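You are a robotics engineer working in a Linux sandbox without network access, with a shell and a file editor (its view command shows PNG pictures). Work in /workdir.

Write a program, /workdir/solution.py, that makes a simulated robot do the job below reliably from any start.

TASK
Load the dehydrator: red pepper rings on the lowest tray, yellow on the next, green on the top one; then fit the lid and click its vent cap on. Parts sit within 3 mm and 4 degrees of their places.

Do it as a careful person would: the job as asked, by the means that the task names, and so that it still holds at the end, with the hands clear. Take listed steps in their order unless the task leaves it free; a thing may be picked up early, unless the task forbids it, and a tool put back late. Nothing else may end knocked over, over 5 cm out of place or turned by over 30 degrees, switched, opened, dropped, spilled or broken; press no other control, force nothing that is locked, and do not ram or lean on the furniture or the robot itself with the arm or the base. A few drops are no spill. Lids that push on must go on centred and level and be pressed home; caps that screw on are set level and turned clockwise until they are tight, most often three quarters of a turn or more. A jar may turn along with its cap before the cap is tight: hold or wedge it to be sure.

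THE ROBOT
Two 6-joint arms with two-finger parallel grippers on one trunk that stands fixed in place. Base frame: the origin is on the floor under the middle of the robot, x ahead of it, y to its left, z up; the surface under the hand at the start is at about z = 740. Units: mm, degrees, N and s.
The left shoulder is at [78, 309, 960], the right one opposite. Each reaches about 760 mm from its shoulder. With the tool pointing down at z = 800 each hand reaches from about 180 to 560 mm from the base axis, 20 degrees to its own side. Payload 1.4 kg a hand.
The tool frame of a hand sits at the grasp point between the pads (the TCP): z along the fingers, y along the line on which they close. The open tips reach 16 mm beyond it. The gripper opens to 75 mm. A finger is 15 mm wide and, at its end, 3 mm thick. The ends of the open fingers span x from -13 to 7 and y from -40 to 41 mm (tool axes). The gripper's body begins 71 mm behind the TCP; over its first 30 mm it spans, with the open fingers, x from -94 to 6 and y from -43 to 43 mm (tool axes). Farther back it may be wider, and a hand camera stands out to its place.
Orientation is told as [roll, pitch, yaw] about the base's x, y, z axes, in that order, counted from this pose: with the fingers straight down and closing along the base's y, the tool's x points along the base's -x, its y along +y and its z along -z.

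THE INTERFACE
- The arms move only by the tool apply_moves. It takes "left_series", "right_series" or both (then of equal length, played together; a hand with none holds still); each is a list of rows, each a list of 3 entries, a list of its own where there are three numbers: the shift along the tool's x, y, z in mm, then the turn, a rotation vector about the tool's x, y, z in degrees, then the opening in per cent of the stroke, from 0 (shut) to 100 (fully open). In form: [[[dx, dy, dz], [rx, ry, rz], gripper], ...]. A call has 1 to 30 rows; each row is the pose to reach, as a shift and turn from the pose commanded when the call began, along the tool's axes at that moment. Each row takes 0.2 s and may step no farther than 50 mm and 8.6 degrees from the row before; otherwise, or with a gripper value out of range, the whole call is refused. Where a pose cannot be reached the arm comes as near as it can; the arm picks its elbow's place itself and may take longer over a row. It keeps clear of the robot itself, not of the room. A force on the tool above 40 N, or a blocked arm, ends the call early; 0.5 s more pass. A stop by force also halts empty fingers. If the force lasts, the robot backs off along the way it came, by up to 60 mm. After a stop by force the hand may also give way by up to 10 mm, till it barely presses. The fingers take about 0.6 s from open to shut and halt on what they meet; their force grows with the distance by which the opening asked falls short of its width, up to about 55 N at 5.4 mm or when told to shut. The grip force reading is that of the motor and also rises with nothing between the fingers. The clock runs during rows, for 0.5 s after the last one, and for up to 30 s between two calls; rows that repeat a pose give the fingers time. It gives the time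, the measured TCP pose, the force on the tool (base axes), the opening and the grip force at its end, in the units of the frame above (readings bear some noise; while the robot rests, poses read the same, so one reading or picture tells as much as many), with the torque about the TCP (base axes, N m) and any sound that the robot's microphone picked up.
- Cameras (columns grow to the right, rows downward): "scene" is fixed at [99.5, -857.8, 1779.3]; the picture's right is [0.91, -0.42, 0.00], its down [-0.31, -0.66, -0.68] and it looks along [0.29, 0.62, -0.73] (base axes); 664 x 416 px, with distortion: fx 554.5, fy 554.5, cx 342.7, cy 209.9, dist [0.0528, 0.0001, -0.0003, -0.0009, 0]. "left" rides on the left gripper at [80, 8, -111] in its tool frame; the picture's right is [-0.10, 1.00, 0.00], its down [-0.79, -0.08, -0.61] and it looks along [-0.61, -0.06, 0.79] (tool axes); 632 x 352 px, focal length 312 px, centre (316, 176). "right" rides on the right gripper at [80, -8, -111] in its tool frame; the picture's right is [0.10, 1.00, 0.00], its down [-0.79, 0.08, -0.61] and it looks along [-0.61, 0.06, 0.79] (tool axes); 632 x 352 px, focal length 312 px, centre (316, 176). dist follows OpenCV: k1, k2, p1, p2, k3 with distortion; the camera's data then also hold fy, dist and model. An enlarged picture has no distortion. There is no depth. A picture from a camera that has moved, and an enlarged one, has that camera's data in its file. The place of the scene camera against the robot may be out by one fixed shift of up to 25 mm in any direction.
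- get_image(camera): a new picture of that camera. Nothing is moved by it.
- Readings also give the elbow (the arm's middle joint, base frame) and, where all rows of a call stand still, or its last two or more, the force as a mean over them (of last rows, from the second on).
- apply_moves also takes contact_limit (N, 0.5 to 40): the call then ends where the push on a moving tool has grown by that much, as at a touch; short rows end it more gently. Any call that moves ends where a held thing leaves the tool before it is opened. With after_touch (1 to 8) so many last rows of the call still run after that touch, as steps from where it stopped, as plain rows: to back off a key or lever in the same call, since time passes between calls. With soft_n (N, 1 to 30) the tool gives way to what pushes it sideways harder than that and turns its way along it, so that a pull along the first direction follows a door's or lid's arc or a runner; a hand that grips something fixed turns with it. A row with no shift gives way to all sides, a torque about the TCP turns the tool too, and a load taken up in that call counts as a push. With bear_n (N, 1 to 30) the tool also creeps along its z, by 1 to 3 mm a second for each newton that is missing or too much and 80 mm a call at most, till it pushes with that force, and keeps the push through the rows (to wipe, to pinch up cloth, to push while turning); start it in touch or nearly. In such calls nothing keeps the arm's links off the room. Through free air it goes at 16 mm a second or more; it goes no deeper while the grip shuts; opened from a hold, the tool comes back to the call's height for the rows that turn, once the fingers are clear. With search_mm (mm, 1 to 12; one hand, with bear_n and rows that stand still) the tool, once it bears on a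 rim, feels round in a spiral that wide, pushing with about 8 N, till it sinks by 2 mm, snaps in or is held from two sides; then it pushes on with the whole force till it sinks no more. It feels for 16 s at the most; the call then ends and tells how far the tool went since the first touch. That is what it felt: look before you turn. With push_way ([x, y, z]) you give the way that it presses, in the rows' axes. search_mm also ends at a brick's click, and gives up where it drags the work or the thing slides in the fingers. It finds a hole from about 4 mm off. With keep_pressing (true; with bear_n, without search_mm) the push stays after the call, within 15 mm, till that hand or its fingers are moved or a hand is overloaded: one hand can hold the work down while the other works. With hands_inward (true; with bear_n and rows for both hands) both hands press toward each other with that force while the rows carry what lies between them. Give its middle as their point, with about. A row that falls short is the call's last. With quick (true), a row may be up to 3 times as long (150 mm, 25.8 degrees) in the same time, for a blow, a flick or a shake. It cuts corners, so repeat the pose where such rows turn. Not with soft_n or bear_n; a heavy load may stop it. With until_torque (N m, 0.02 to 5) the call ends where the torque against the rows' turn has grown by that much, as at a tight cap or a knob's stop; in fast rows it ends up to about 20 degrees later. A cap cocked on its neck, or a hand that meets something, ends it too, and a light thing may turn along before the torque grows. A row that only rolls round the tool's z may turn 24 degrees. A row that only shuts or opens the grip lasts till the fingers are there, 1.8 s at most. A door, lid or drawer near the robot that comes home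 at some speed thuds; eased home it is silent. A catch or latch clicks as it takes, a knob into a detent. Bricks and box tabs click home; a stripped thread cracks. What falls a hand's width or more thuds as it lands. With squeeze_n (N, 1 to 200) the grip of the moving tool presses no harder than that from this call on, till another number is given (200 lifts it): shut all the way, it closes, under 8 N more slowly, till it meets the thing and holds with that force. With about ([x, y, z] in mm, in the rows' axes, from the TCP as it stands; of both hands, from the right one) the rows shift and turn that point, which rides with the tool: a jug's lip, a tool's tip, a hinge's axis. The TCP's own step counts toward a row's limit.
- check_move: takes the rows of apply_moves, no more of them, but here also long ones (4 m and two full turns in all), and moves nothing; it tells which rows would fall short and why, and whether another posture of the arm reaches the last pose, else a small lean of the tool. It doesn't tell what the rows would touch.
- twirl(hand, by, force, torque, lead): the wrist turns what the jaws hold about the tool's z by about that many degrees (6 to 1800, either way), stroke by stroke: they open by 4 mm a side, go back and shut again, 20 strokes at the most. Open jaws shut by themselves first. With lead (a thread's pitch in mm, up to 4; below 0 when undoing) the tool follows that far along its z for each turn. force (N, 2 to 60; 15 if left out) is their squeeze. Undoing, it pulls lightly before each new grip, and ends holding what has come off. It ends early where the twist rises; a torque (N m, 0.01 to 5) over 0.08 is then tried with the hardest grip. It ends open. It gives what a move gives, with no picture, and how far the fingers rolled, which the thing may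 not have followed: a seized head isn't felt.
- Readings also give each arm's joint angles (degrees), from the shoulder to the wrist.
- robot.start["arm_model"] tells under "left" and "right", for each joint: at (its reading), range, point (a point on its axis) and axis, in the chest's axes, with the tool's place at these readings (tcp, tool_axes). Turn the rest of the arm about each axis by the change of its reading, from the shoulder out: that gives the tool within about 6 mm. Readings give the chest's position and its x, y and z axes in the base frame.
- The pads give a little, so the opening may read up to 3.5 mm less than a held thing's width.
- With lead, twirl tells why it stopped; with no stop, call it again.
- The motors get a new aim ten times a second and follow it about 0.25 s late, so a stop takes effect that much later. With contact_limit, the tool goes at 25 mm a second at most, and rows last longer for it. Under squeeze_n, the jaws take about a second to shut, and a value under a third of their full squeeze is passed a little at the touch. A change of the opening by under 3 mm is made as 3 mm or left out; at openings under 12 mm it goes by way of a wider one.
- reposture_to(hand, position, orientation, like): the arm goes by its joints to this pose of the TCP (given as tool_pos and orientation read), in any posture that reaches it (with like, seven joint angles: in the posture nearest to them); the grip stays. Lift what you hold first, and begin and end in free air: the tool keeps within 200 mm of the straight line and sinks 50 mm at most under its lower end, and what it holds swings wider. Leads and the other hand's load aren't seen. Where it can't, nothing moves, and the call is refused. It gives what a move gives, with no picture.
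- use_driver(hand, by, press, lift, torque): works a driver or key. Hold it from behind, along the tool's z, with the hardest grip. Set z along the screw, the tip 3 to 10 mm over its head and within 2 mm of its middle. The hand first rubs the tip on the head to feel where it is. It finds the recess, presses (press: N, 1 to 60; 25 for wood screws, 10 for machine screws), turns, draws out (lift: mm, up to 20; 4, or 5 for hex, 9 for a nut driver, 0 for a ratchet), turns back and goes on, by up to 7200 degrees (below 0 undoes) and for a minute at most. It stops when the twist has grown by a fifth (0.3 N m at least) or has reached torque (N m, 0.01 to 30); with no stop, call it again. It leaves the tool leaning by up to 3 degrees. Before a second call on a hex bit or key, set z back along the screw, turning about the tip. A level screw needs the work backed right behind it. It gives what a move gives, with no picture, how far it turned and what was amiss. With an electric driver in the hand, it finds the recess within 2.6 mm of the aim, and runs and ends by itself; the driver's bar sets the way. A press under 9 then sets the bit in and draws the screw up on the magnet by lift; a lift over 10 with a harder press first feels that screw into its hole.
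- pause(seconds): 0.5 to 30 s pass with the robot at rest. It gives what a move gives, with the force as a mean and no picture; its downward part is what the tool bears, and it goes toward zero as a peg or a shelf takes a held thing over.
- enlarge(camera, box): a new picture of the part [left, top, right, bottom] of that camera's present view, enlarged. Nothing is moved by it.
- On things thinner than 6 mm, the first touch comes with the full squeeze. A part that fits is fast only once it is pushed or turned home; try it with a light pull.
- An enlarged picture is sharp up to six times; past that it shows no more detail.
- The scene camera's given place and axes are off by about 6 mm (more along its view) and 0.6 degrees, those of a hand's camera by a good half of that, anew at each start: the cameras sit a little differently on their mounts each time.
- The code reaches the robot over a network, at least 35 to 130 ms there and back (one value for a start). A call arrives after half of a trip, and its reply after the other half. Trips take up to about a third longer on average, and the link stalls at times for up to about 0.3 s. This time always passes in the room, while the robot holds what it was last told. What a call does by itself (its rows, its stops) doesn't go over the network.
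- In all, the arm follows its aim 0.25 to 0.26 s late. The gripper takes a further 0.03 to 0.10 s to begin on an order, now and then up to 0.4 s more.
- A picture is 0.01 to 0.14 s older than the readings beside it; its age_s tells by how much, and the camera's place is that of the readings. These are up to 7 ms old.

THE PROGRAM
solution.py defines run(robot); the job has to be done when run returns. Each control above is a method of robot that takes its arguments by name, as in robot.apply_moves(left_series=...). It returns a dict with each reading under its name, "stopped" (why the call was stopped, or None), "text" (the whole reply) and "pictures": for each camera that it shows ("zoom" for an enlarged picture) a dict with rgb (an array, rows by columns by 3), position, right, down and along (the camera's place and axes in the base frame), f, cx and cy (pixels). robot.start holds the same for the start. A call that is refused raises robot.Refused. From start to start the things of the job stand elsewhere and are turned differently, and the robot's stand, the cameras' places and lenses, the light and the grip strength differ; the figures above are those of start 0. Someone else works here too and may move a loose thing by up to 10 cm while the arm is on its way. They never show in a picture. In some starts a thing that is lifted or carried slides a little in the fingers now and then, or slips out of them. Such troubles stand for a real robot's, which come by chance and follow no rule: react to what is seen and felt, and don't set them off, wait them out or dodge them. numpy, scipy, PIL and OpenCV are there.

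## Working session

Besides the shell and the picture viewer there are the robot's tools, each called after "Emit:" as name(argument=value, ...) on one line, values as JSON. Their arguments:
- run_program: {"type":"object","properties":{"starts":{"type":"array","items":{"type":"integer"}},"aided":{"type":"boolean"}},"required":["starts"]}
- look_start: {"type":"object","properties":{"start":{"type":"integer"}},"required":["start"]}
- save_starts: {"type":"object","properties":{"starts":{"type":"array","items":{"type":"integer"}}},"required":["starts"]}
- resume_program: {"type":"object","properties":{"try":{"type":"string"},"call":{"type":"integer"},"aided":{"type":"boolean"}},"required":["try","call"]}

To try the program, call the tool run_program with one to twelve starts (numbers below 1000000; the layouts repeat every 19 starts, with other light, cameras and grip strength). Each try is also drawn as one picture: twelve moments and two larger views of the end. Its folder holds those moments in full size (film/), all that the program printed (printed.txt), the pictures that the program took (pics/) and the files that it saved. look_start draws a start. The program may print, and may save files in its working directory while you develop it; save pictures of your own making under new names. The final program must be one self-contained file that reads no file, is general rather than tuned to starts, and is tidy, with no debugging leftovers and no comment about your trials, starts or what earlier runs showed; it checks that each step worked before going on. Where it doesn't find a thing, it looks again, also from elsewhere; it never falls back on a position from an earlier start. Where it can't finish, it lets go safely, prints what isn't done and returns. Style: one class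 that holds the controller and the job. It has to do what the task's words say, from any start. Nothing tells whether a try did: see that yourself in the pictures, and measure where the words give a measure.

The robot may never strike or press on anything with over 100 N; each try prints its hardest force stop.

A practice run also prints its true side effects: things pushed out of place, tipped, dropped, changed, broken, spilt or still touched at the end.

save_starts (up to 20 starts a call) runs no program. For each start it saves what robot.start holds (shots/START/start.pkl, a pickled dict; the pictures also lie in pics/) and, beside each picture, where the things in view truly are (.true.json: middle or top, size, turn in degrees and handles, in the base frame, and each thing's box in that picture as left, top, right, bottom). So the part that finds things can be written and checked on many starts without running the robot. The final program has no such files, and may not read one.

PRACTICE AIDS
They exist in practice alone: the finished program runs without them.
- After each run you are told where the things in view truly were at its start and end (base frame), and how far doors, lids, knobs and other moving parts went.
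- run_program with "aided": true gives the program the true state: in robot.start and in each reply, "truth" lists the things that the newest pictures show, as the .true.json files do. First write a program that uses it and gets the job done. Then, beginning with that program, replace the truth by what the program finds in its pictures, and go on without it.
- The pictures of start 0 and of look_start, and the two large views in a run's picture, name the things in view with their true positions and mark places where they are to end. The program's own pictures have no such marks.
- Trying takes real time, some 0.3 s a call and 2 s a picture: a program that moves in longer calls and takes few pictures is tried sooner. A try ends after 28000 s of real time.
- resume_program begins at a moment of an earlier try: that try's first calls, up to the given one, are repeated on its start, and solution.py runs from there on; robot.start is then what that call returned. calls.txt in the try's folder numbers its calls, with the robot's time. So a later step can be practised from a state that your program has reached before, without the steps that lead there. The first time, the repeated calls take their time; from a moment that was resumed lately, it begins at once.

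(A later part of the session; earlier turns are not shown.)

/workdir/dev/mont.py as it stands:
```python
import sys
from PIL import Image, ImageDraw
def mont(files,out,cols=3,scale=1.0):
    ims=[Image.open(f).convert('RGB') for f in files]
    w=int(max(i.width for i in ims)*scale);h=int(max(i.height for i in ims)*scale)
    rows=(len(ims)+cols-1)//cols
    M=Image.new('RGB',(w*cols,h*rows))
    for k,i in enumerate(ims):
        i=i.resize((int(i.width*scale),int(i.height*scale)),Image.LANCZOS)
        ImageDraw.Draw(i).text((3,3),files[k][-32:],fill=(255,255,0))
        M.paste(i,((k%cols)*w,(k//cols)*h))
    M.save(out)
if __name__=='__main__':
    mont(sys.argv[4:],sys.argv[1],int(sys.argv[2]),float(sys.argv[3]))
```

View /workdir/dev/m1.png

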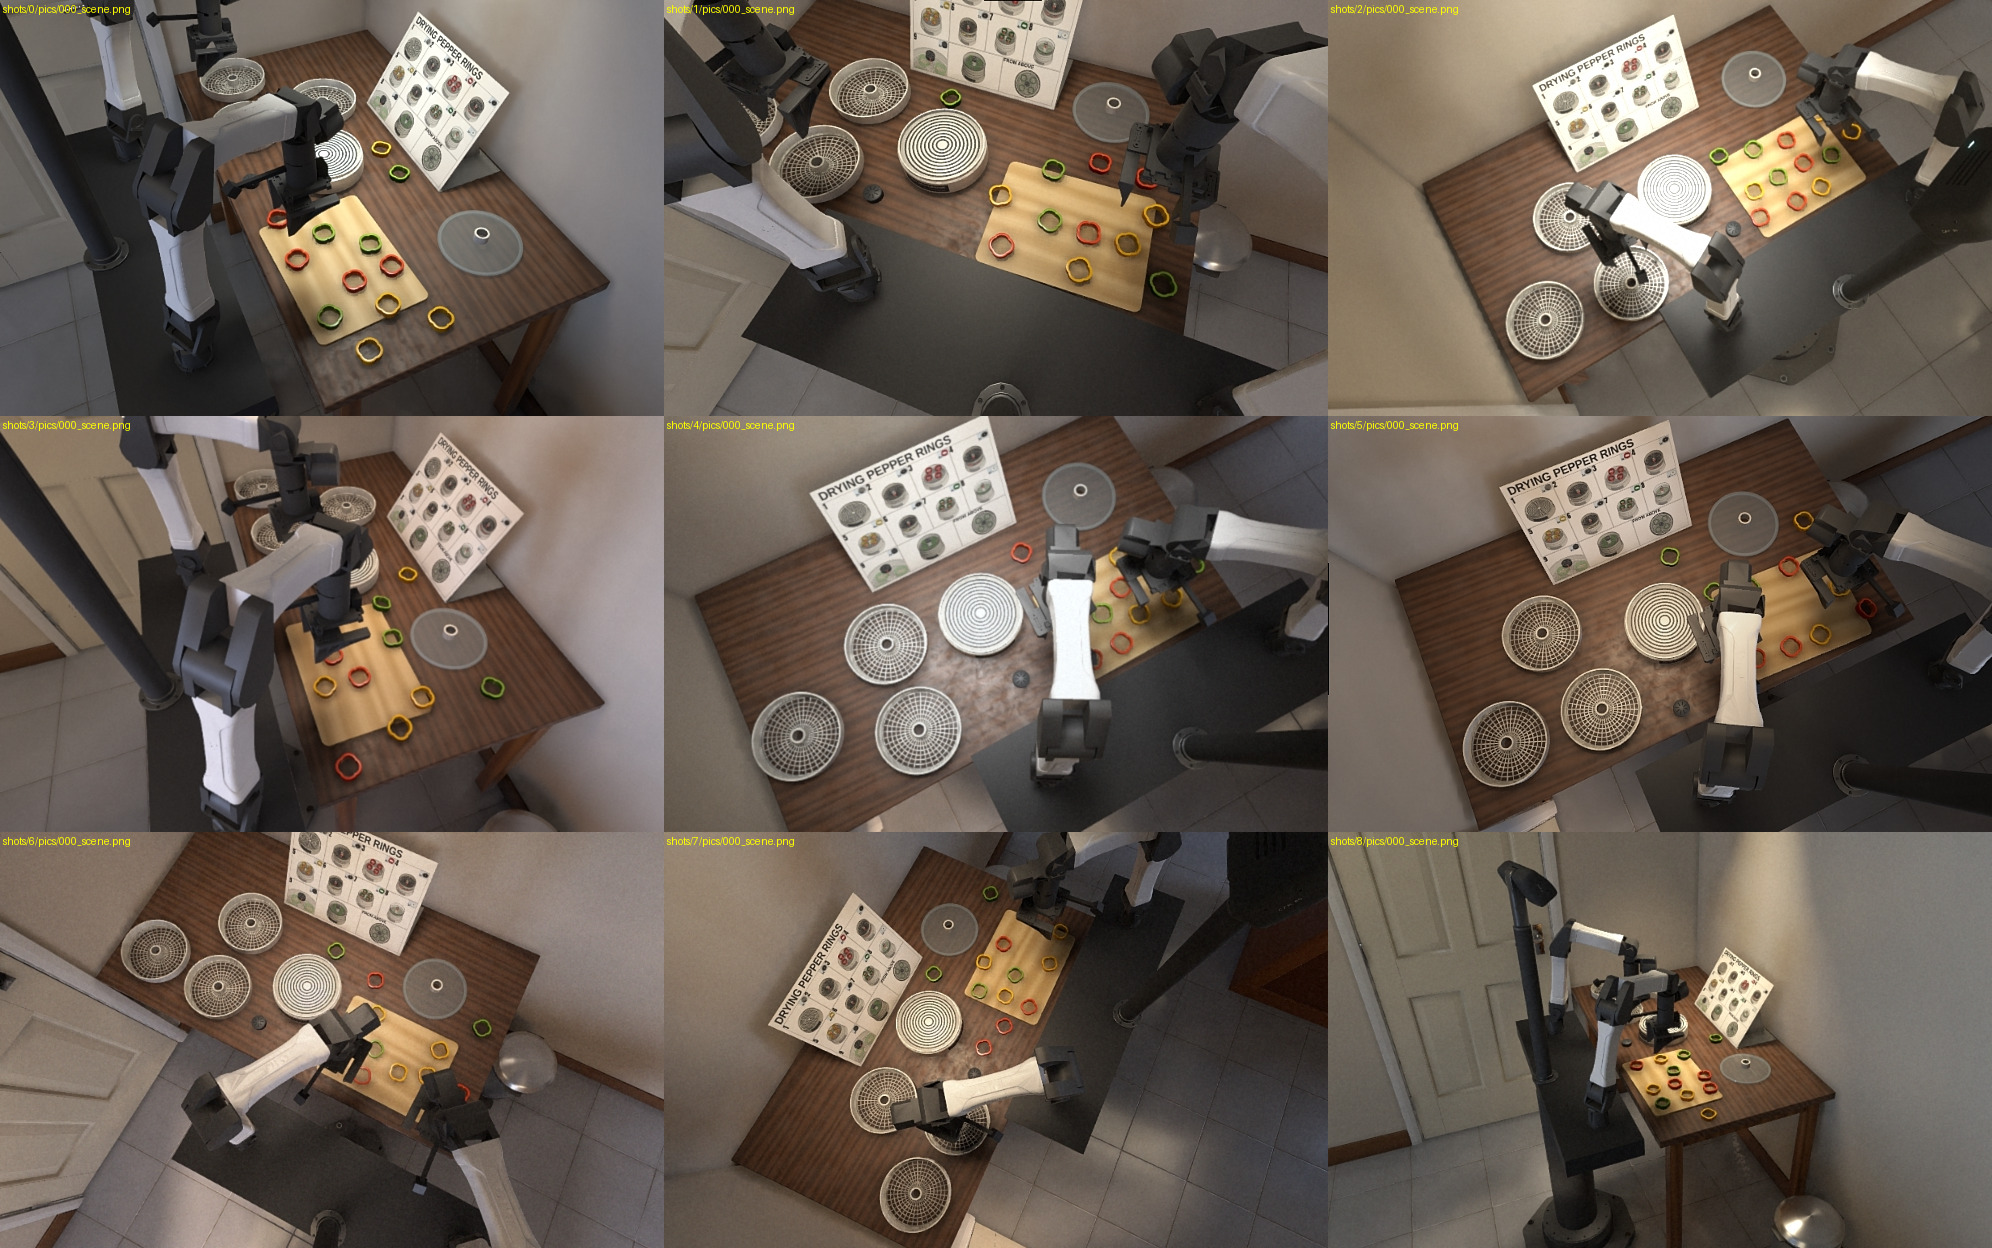

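View /workdir/dev/m2.png

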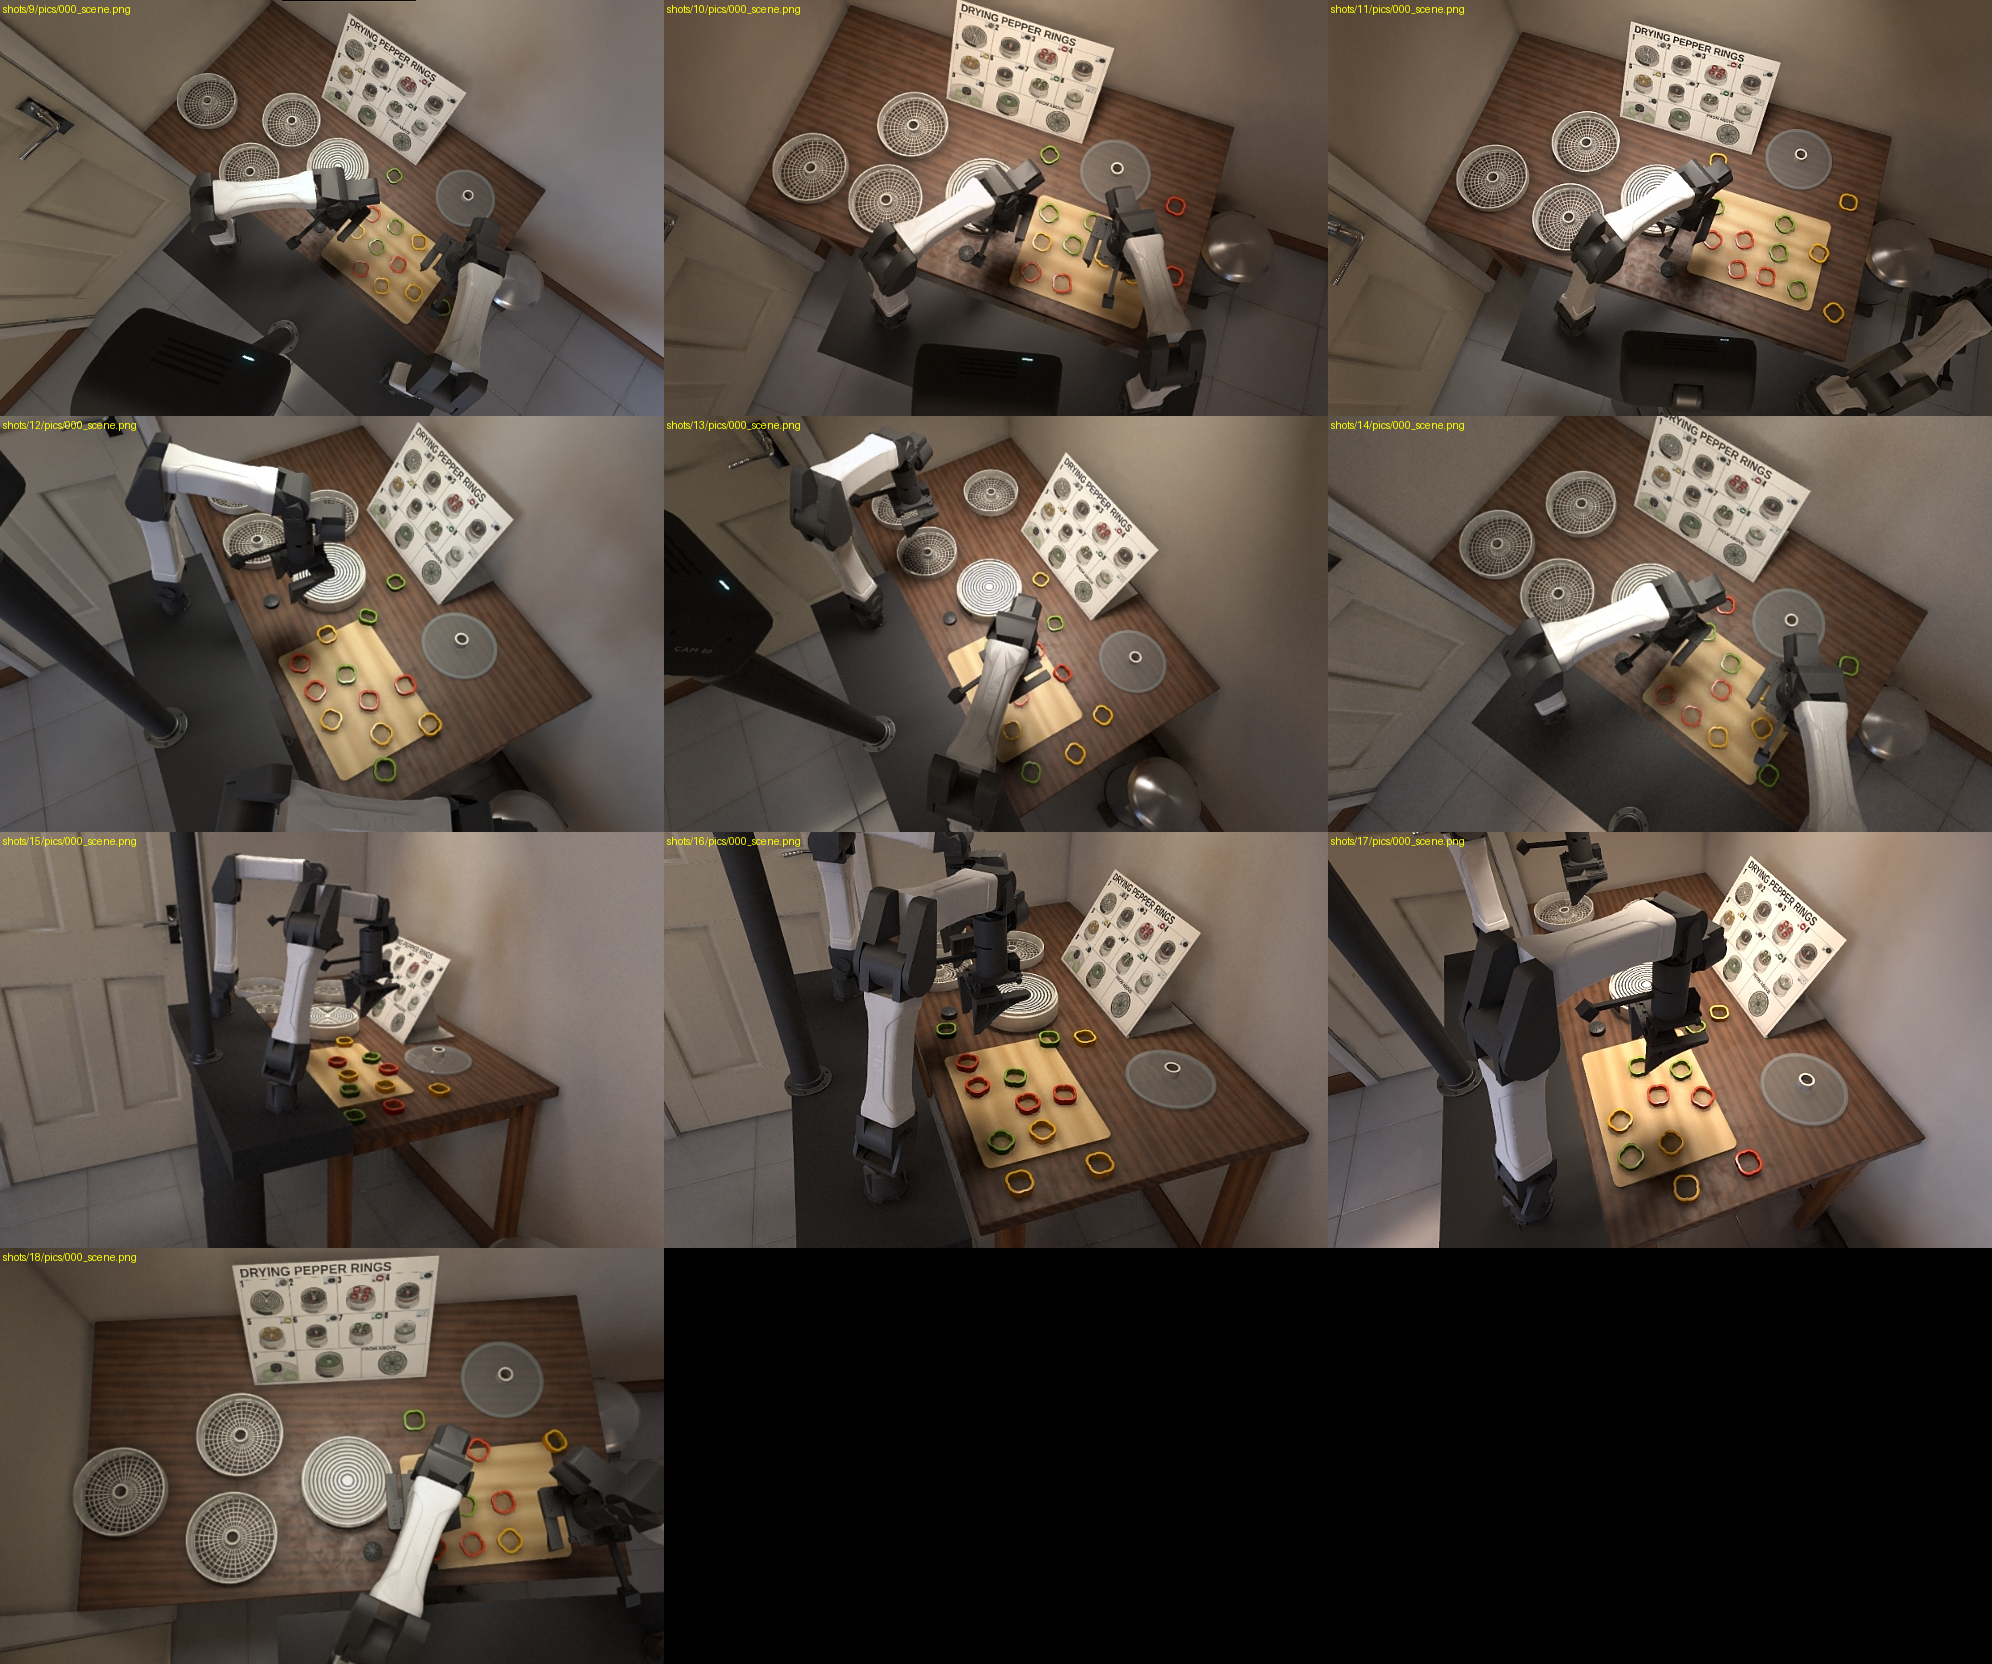

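```bash
cd /workdir; cat > solution.py <<'E'
import numpy as np, pickle
from PIL import Image
def run(robot):
    boxes={'card':[225,0,450,141],'card1':[230,25,340,95],'card2':[330,20,440,90],'card3':[240,75,350,145],'card4':[330,70,440,140],'tray':[165,235,325,340],'base':[285,180,440,285],'lid':[430,85,580,180],'cap':[335,285,415,335],'ring':[460,265,540,315]}
    for k,b in boxes.items():
        r=robot.enlarge(camera='scene',box=b)
        p=r['pictures']['zoom']
        print(k,p['rgb'].shape,{a:v for a,v in p.items() if a!='rgb'}, r.keys())
        print(r['text'])
        Image.fromarray(p['rgb']).save(f'z_{k}.png')
    print(robot.start.get('truth'))
    print([m for m in dir(robot)])
E
```

```text
(no output)
```

Emit:
run_program(starts=[18], aided=true)

```text
start 18: the program ran to its end; ended at 2 s after 10 calls; force stops 0; side effects: none; picture: runs/002_start18/film.png
truly, at the start (base frame, mm): dehydrator base middle [440.0, 274.0, 771.0], turned -91.0 degrees; drying tray middle [334.0, 538.0, 757.0], turned 1.0 degrees; red pepper ring middle [375.0, -76.0, 758.0], turned 12.0 degrees; red pepper ring middle [285.0, 6.0, 758.0], turned 25.0 degrees; red pepper ring middle [500.0, -35.0, 758.0], turned 142.0 degrees; red pepper ring middle [281.0, 92.0, 758.0], turned 56.0 degrees; drying tray middle [453.0, 787.0, 757.0], turned -80.0 degrees; yellow pepper ring middle [368.0, 95.0, 758.0], turned 84.0 degrees; yellow pepper ring middle [511.0, -217.0, 754.0], turned 26.0 degrees; yellow pepper ring middle [287.0, -78.0, 758.0], turned 38.0 degrees; yellow pepper ring middle [429.0, -261.0, 748.0], turned 3.0 degrees; drying tray middle [571.0, 517.0, 757.0], turned 11.0 degrees; green pepper ring middle [585.0, 105.0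, 748.0], turned -179.0 degrees; green pepper ring middle [315.0, -266.0, 748.0], turned -4.0 degrees; green pepper ring middle [509.0, 50.0, 757.0], turned -137.0 degrees; green pepper ring middle [373.0, 11.0, 758.0], turned 67.0 degrees
truly, at the end (base frame, mm): dehydrator base middle [440.0, 274.0, 771.0], turned -91.0 degrees; drying tray middle [334.0, 538.0, 757.0], turned 1.0 degrees; red pepper ring middle [375.0, -76.0, 758.0], turned 12.0 degrees; red pepper ring middle [285.0, 6.0, 758.0], turned 25.0 degrees; red pepper ring middle [500.0, -35.0, 758.0], turned 142.0 degrees; red pepper ring middle [281.0, 92.0, 758.0], turned 56.0 degrees; drying tray middle [453.0, 787.0, 757.0], turned -80.0 degrees; yellow pepper ring middle [368.0, 95.0, 758.0], turned 84.0 degrees; yellow pepper ring middle [511.0, -217.0, 754.0], turned 26.0 degrees; yellow pepper ring middle [287.0, -78.0, 758.0], turned 38.0 degrees; yellow pepper ring middle [429.0, -261.0, 748.0], turned 3.0 degrees; drying tray middle [571.0, 517.0, 757.0], turned 11.0 degrees; green pepper ring middle [585.0, 105.0, 748.0], turned -179.0 degrees; green pepper ring middle [315.0, -266.0, 748.0], turned -4.0 degrees; green pepper ring middle [509.0, 50.0, 757.0], turned -137.0 degrees; green pepper ring middle [373.0, 11.0, 758.0], turned 67.0 degrees
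e': [51.0, 52.0, 16.0], 'yaw': 12.0, 'tilt': 0, 'foot_top_z': [750.0, 766.0]}, {'name': 'red pepper ring', 'centre': [285.0, 6.0, 758.0], 'size': [51.0, 52.0, 16.0], 'yaw': 25.0, 'tilt': 0, 'foot_top_z': [750.0, 766.0]}, {'name': 'red pepper ring', 'centre': [500.0, -35.0, 758.0], 'size': [51.0, 52.0, 16.0], 'yaw': 142.0, 'tilt': 0, 'foot_top_z': [750.0, 766.0]}, {'name': 'red pepper ring', 'centre': [281.0, 92.0, 758.0], 'size': [51.0, 52.0, 16.0], 'yaw': 56.0, 'tilt': 0, 'foot_top_z': [750.0, 766.0]}, {'name': 'drying tray', 'centre': [453.0, 787.0, 757.0], 'size': [200.0, 200.0, 34.0], 'yaw': -80.0, 'tilt': 0, 'foot_top_z': [740.0, 774.0], 'handles': [[453.0, 787.0, 756.0]]}, {'name': 'yellow pepper ring', 'centre': [368.0, 95.0, 758.0], 'size': [51.0, 51.0, 16.0], 'yaw': 84.0, 'tilt': 0, 'foot_top_z': [750.0, 766.0]}, {'name': 'yellow pepper ring', 'centre': [511.0, -217.0, 754.0], 'size': [51.0, 51.0, 16.0], 'yaw': 26.0, 'tilt': 14, 'foot_top_z': [740.0, 768.0]}, {'name': 'yellow pepper ring', 'centre': [287.0, -78.0, 758.0], 'size': [51.0, 51.0, 16.0], 'yaw': 38.0, 'tilt': 0, 'foot_top_z': [750.0, 766.0]}, {'name': 'yellow pepper ring', 'centre': [429.0, -261.0, 748.0], 'size': [51.0, 51.0, 16.0], 'yaw': 3.0, 'tilt': 0, 'foot_top_z': [740.0, 756.0]}, {'name': 'drying tray', 'centre': [571.0, 517.0, 757.0], 'size': [200.0, 200.0, 34.0], 'yaw': 11.0, 'tilt': 0, 'foot_top_z': [740.0, 774.0], 'handles': [[571.0, 517.0, 756.0]]}, {'name': 'green pepper ring', 'centre': [585.0, 105.0, 748.0], 'size': [52.0, 51.0, 16.0], 'yaw': -179.0, 'tilt': 0, 'foot_top_z': [740.0, 756.0]}, {'name': 'green pepper ring', 'centre': [315.0, -266.0, 748.0], 'size': [52.0, 51.0, 16.0], 'yaw': -4.0, 'tilt': 0, 'foot_top_z': [740.0, 756.0]}, {'name': 'green pepper ring', 'centre': [509.0, 50.0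, 757.0], 'size': [52.0, 51.0, 16.0], 'yaw': -137.0, 'tilt': 20, 'foot_top_z': [737.0, 777.0]}, {'name': 'green pepper ring', 'centre': [373.0, 11.0, 758.0], 'size': [52.0, 51.0, 16.0], 'yaw': 67.0, 'tilt': 0, 'foot_top_z': [750.0, 766.0]}]
['Refused', '__class__', '__delattr__', '__dict__', '__dir__', '__doc__', '__eq__', '__firstlineno__', '__format__', '__ge__', '__getattr__', '__getattribute__', '__getstate__', '__gt__', '__hash__', '__init__', '__init_subclass__', '__le__', '__lt__', '__module__', '__ne__', '__new__', '__reduce__', '__reduce_ex__', '__repr__', '__setattr__', '__sizeof__', '__static_attributes__', '__str__', '__subclasshook__', '__weakref__', '_answer', '_n', 'start']
```

Emit:
look_start(start=15)

```text
time_s: 0.0
left_tool_pos: [285.5, 172.4, 1030.2]
left_orientation: [-0.7, 0.2, -0.3]
left_wrist_force: [0.0, 0.1, 0.9]
left_ft_torque: [0.02, 0.0, 0.01]
left_opening: 75.0
left_grip_force: 0.1
left_joint angles: [25.0, 6.5, 0.0, 86.3, 87.1, 89.3, 24.7]
left_elbow: [104.9, 279.0, 1222.1]
right_tool_pos: [317.2, -101.1, 977.0]
right_orientation: [0.0, -0.3, 0.9]
right_wrist_force: [0.6, -0.1, 0.1]
right_ft_torque: [0.0, 0.0, 0.0]
right_opening: 75.0
right_grip_force: 0.0
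right_joint angles: [33.6, 19.5, 0.0, 82.3, 78.0, 90.1, 32.7]
right_elbow: [149.9, -239.9, 1209.2]
chest position: [-0.1, 0.1, 960.0]
chest axes: [[1.0, 0.0, 0.0], [0.0, 1.0, 0.0], [0.0, 0.0, 1.0]]
pictures: runs/003_start15/pics/000_scene.png, runs/003_start15/pics/000_right.png, runs/003_start15/pics/000_left.png
```

```bash
cd /workdir; ls runs/*; ls runs/002_start18/*; head -c 2500 runs/002_start18/printed.txt; cat runs/002_start18/calls.txt
```

```text
runs/002_start18:
calls.txt
film
film.png
pics
printed.txt
solution.py
z_base.png
z_cap.png
z_card.png
z_card1.png
z_card2.png
z_card3.png
z_card4.png
z_lid.png
z_ring.png
z_tray.png

runs/003_start15:
pics
runs/002_start18/calls.txt
runs/002_start18/film.png
runs/002_start18/printed.txt
runs/002_start18/solution.py
runs/002_start18/z_base.png
runs/002_start18/z_cap.png
runs/002_start18/z_card.png
runs/002_start18/z_card1.png
runs/002_start18/z_card2.png
runs/002_start18/z_card3.png
runs/002_start18/z_card4.png
runs/002_start18/z_lid.png
runs/002_start18/z_ring.png
runs/002_start18/z_tray.png

runs/002_start18/film:
00_0s.png
01_0s.png
02_0s.png
03_0s.png
04_0s.png
05_0s.png
06_2s.png
07_2s.png
08_2s.png
09_2s.png
10_2s.png
11_2s.png

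runs/002_start18/pics:
000_left.json
000_left.png
000_right.json
000_right.png
000_scene.json
000_scene.png
001_zoom.json
001_zoom.png
002_zoom.json
002_zoom.png
003_zoom.json
003_zoom.png
004_zoom.json
004_zoom.png
005_zoom.json
005_zoom.png
006_zoom.json
006_zoom.png
007_zoom.json
007_zoom.png
008_zoom.json
008_zoom.png
009_zoom.json
009_zoom.png
010_zoom.json
010_zoom.png
card (415, 664, 3) {'position': array([ 185.8,  298.6, 1964.3]), 'right': array([-0.0627, -0.998 ,  0.    ]), 'down': array([-0.9668,  0.0607, -0.2481]), 'along': array([ 0.2476, -0.0155, -0.9687]), 'f': 1549.1, 'cx': 347.0, 'cy': 617.1, 'age_s': 0.044} dict_keys(['stopped', 'text', '2.96 times; it has an f, cx and cy of its own', 'truth', 'pictures'])
2.96 times; it has an f, cx and cy of its own
card1 (415, 664, 3) {'position': array([ 185.8,  298.6, 1964.3]), 'right': array([-0.0627, -0.998 ,  0.    ]), 'down': array([-0.9668,  0.0607, -0.2481]), 'along': array([ 0.2476, -0.0155, -0.9687]), 'f': 3127.5, 'cx': 674.8, 'cy': 1097.7, 'age_s': 0.021} dict_keys(['stopped', 'text', '5.98 times; it has an f, cx and cy of its own', 'truth', 'pictures'])
5.98 times; it has an f, cx and cy of its own
card2 (415, 664, 3) {'position': array([ 185.8,  298.6, 1964.3]), 'right': array([-0.0627, -0.998 ,  0.    ]), 'down': array([-0.9668,  0.0607, -0.2481]), 'along': array([ 0.2476, -0.0155, -0.9687]), 'f': 3142.1, 'cx': 78.8, 'cy': 1132.0, 'age_s': 0.031} dict_keys(['stopped', 'text', '6.01 times; it has an f, cx and cy of its own', 'truth', 'pictures'])
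6.01 times; it has an f, cx and cy of its own
card3 (415, 664, 3) {'position': array([ 185.8,  298.6, 1964.3]), 'right': array([-0.0627, -0.998 ,  0.    ]), 'down': array([-0.9668,  0.0607, -0.2481]), 'along': array([ 0.2476, -0.0155, -0.9687]), 'f': 3113.1, 'cx': 614.8, 'cy': 799.7, 'age_s': 0.027} dict_keys(['stopped', 'text', '5.95 times; it has an f, cx and cy of its own', 'truth', 'pictures'])
5.95 times; it has an f, cx and cy of its own
card4 (415, 664, 3) {'position': array([ 185.8,  298.6, 1964.3]), 'right': array([-0.0627, -0.998 ,  0.    ]), 'down': array([-0.9668,  0.0607, -0.2481]), 'along': array([ 0.2476, -0.0155, -0.9687]), 'f': 3120.2, 'cx': 80.1, 'cy': 830.9, 'age_s': 0.047} dict_keys(['stopped', 'text', '5.96 times; it has an f, cx and cy of its own', 'truth', 'pictures'])
5.96 times; it has an f, cx and cy of its own
tray (415, 664, 3) {'position': array([ 185.8,  298.6, 1964.3]), 'right': array([-0.0627, -0.998 ,  0.    ]), 'down': array([-0.9668,  0.0607, -0.2481]), 'along': array([ 0.2476, -0.0155, -0.9687]), 'f': 2072.1, 'cx': 716.2, 'cy': -98.9, 'age_s': 0.02} dict_keys(['stopped', 'text', '3.96 times; it has an f, cx and cy of its own', 'truth', 'pictures'])
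3.96 times; it has an f, cx and cy of its own
base (415, 664, 3) {'position': array([ 185.8,  298.6, 1964.3]), 'right': array([-0.0627, -1 0.1 s enlarge
2 0.3 s enlarge
3 0.5 s enlarge
4 0.7 s enlarge
5 0.9 s enlarge
6 1.2 s enlarge
7 1.4 s enlarge
8 1.6 s enlarge
9 1.8 s enlarge
10 2.1 s enlarge
```

View /workdir/runs/002_start18/z_card.png

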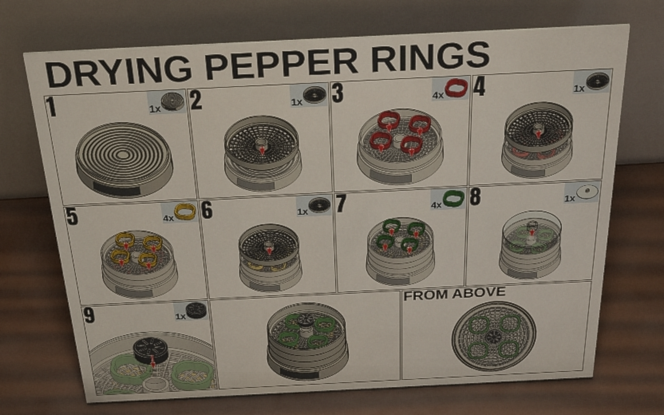

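View /workdir/runs/002_start18/film.png

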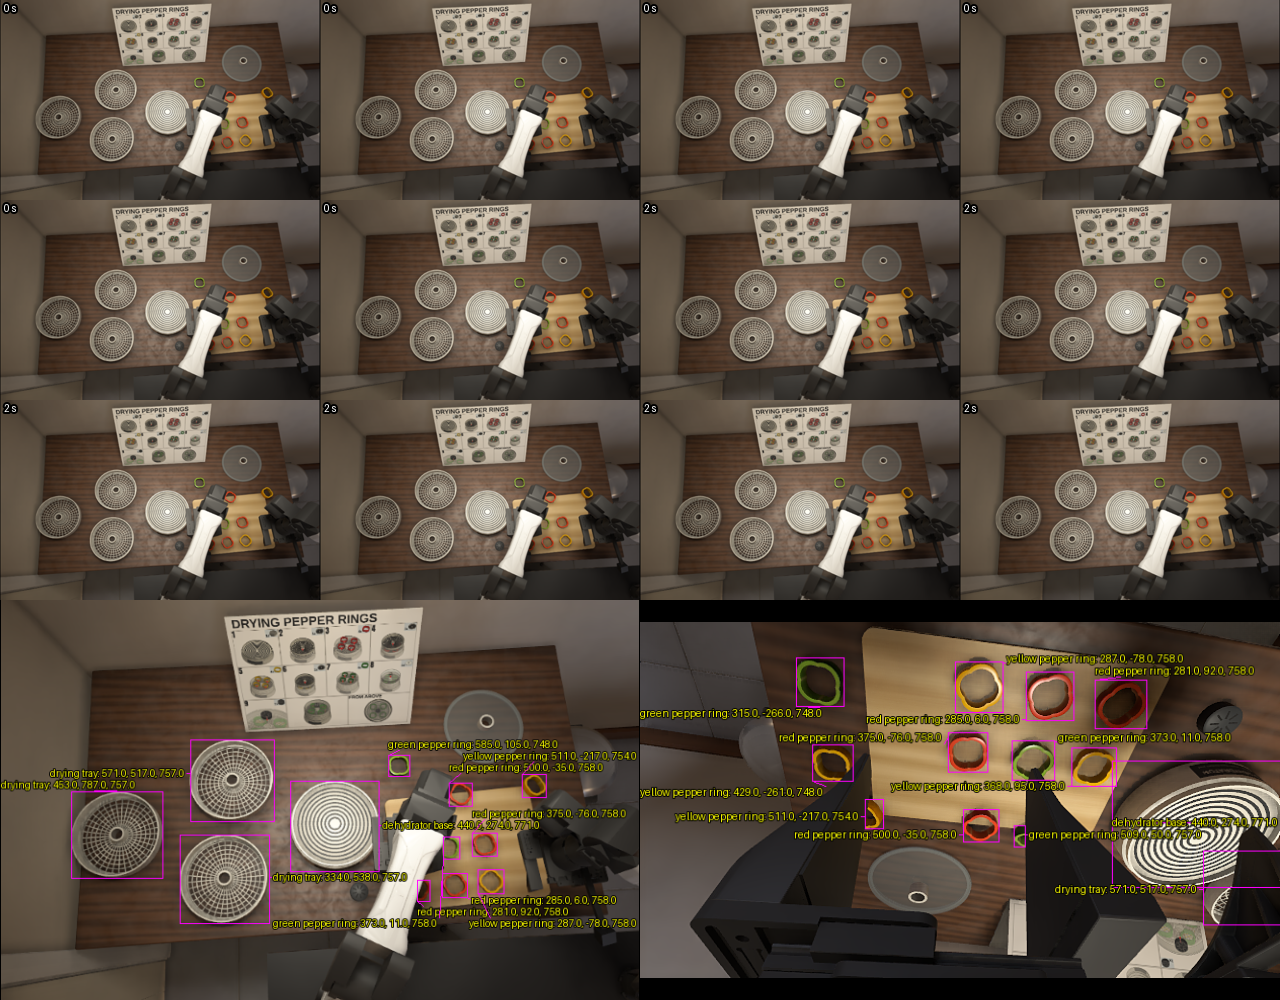

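```bash
cd /workdir; python3 dev/mont.py dev/m1.png 2 1.4 runs/002_start18/z_card{1,2,3,4}.png;  python3 dev/mont.py dev/m2.png 2 1 runs/002_start18/z_{tray,base,lid,cap,ring}.png runs/003_start15/pics/000_scene.png
```

```text
(no output)
```

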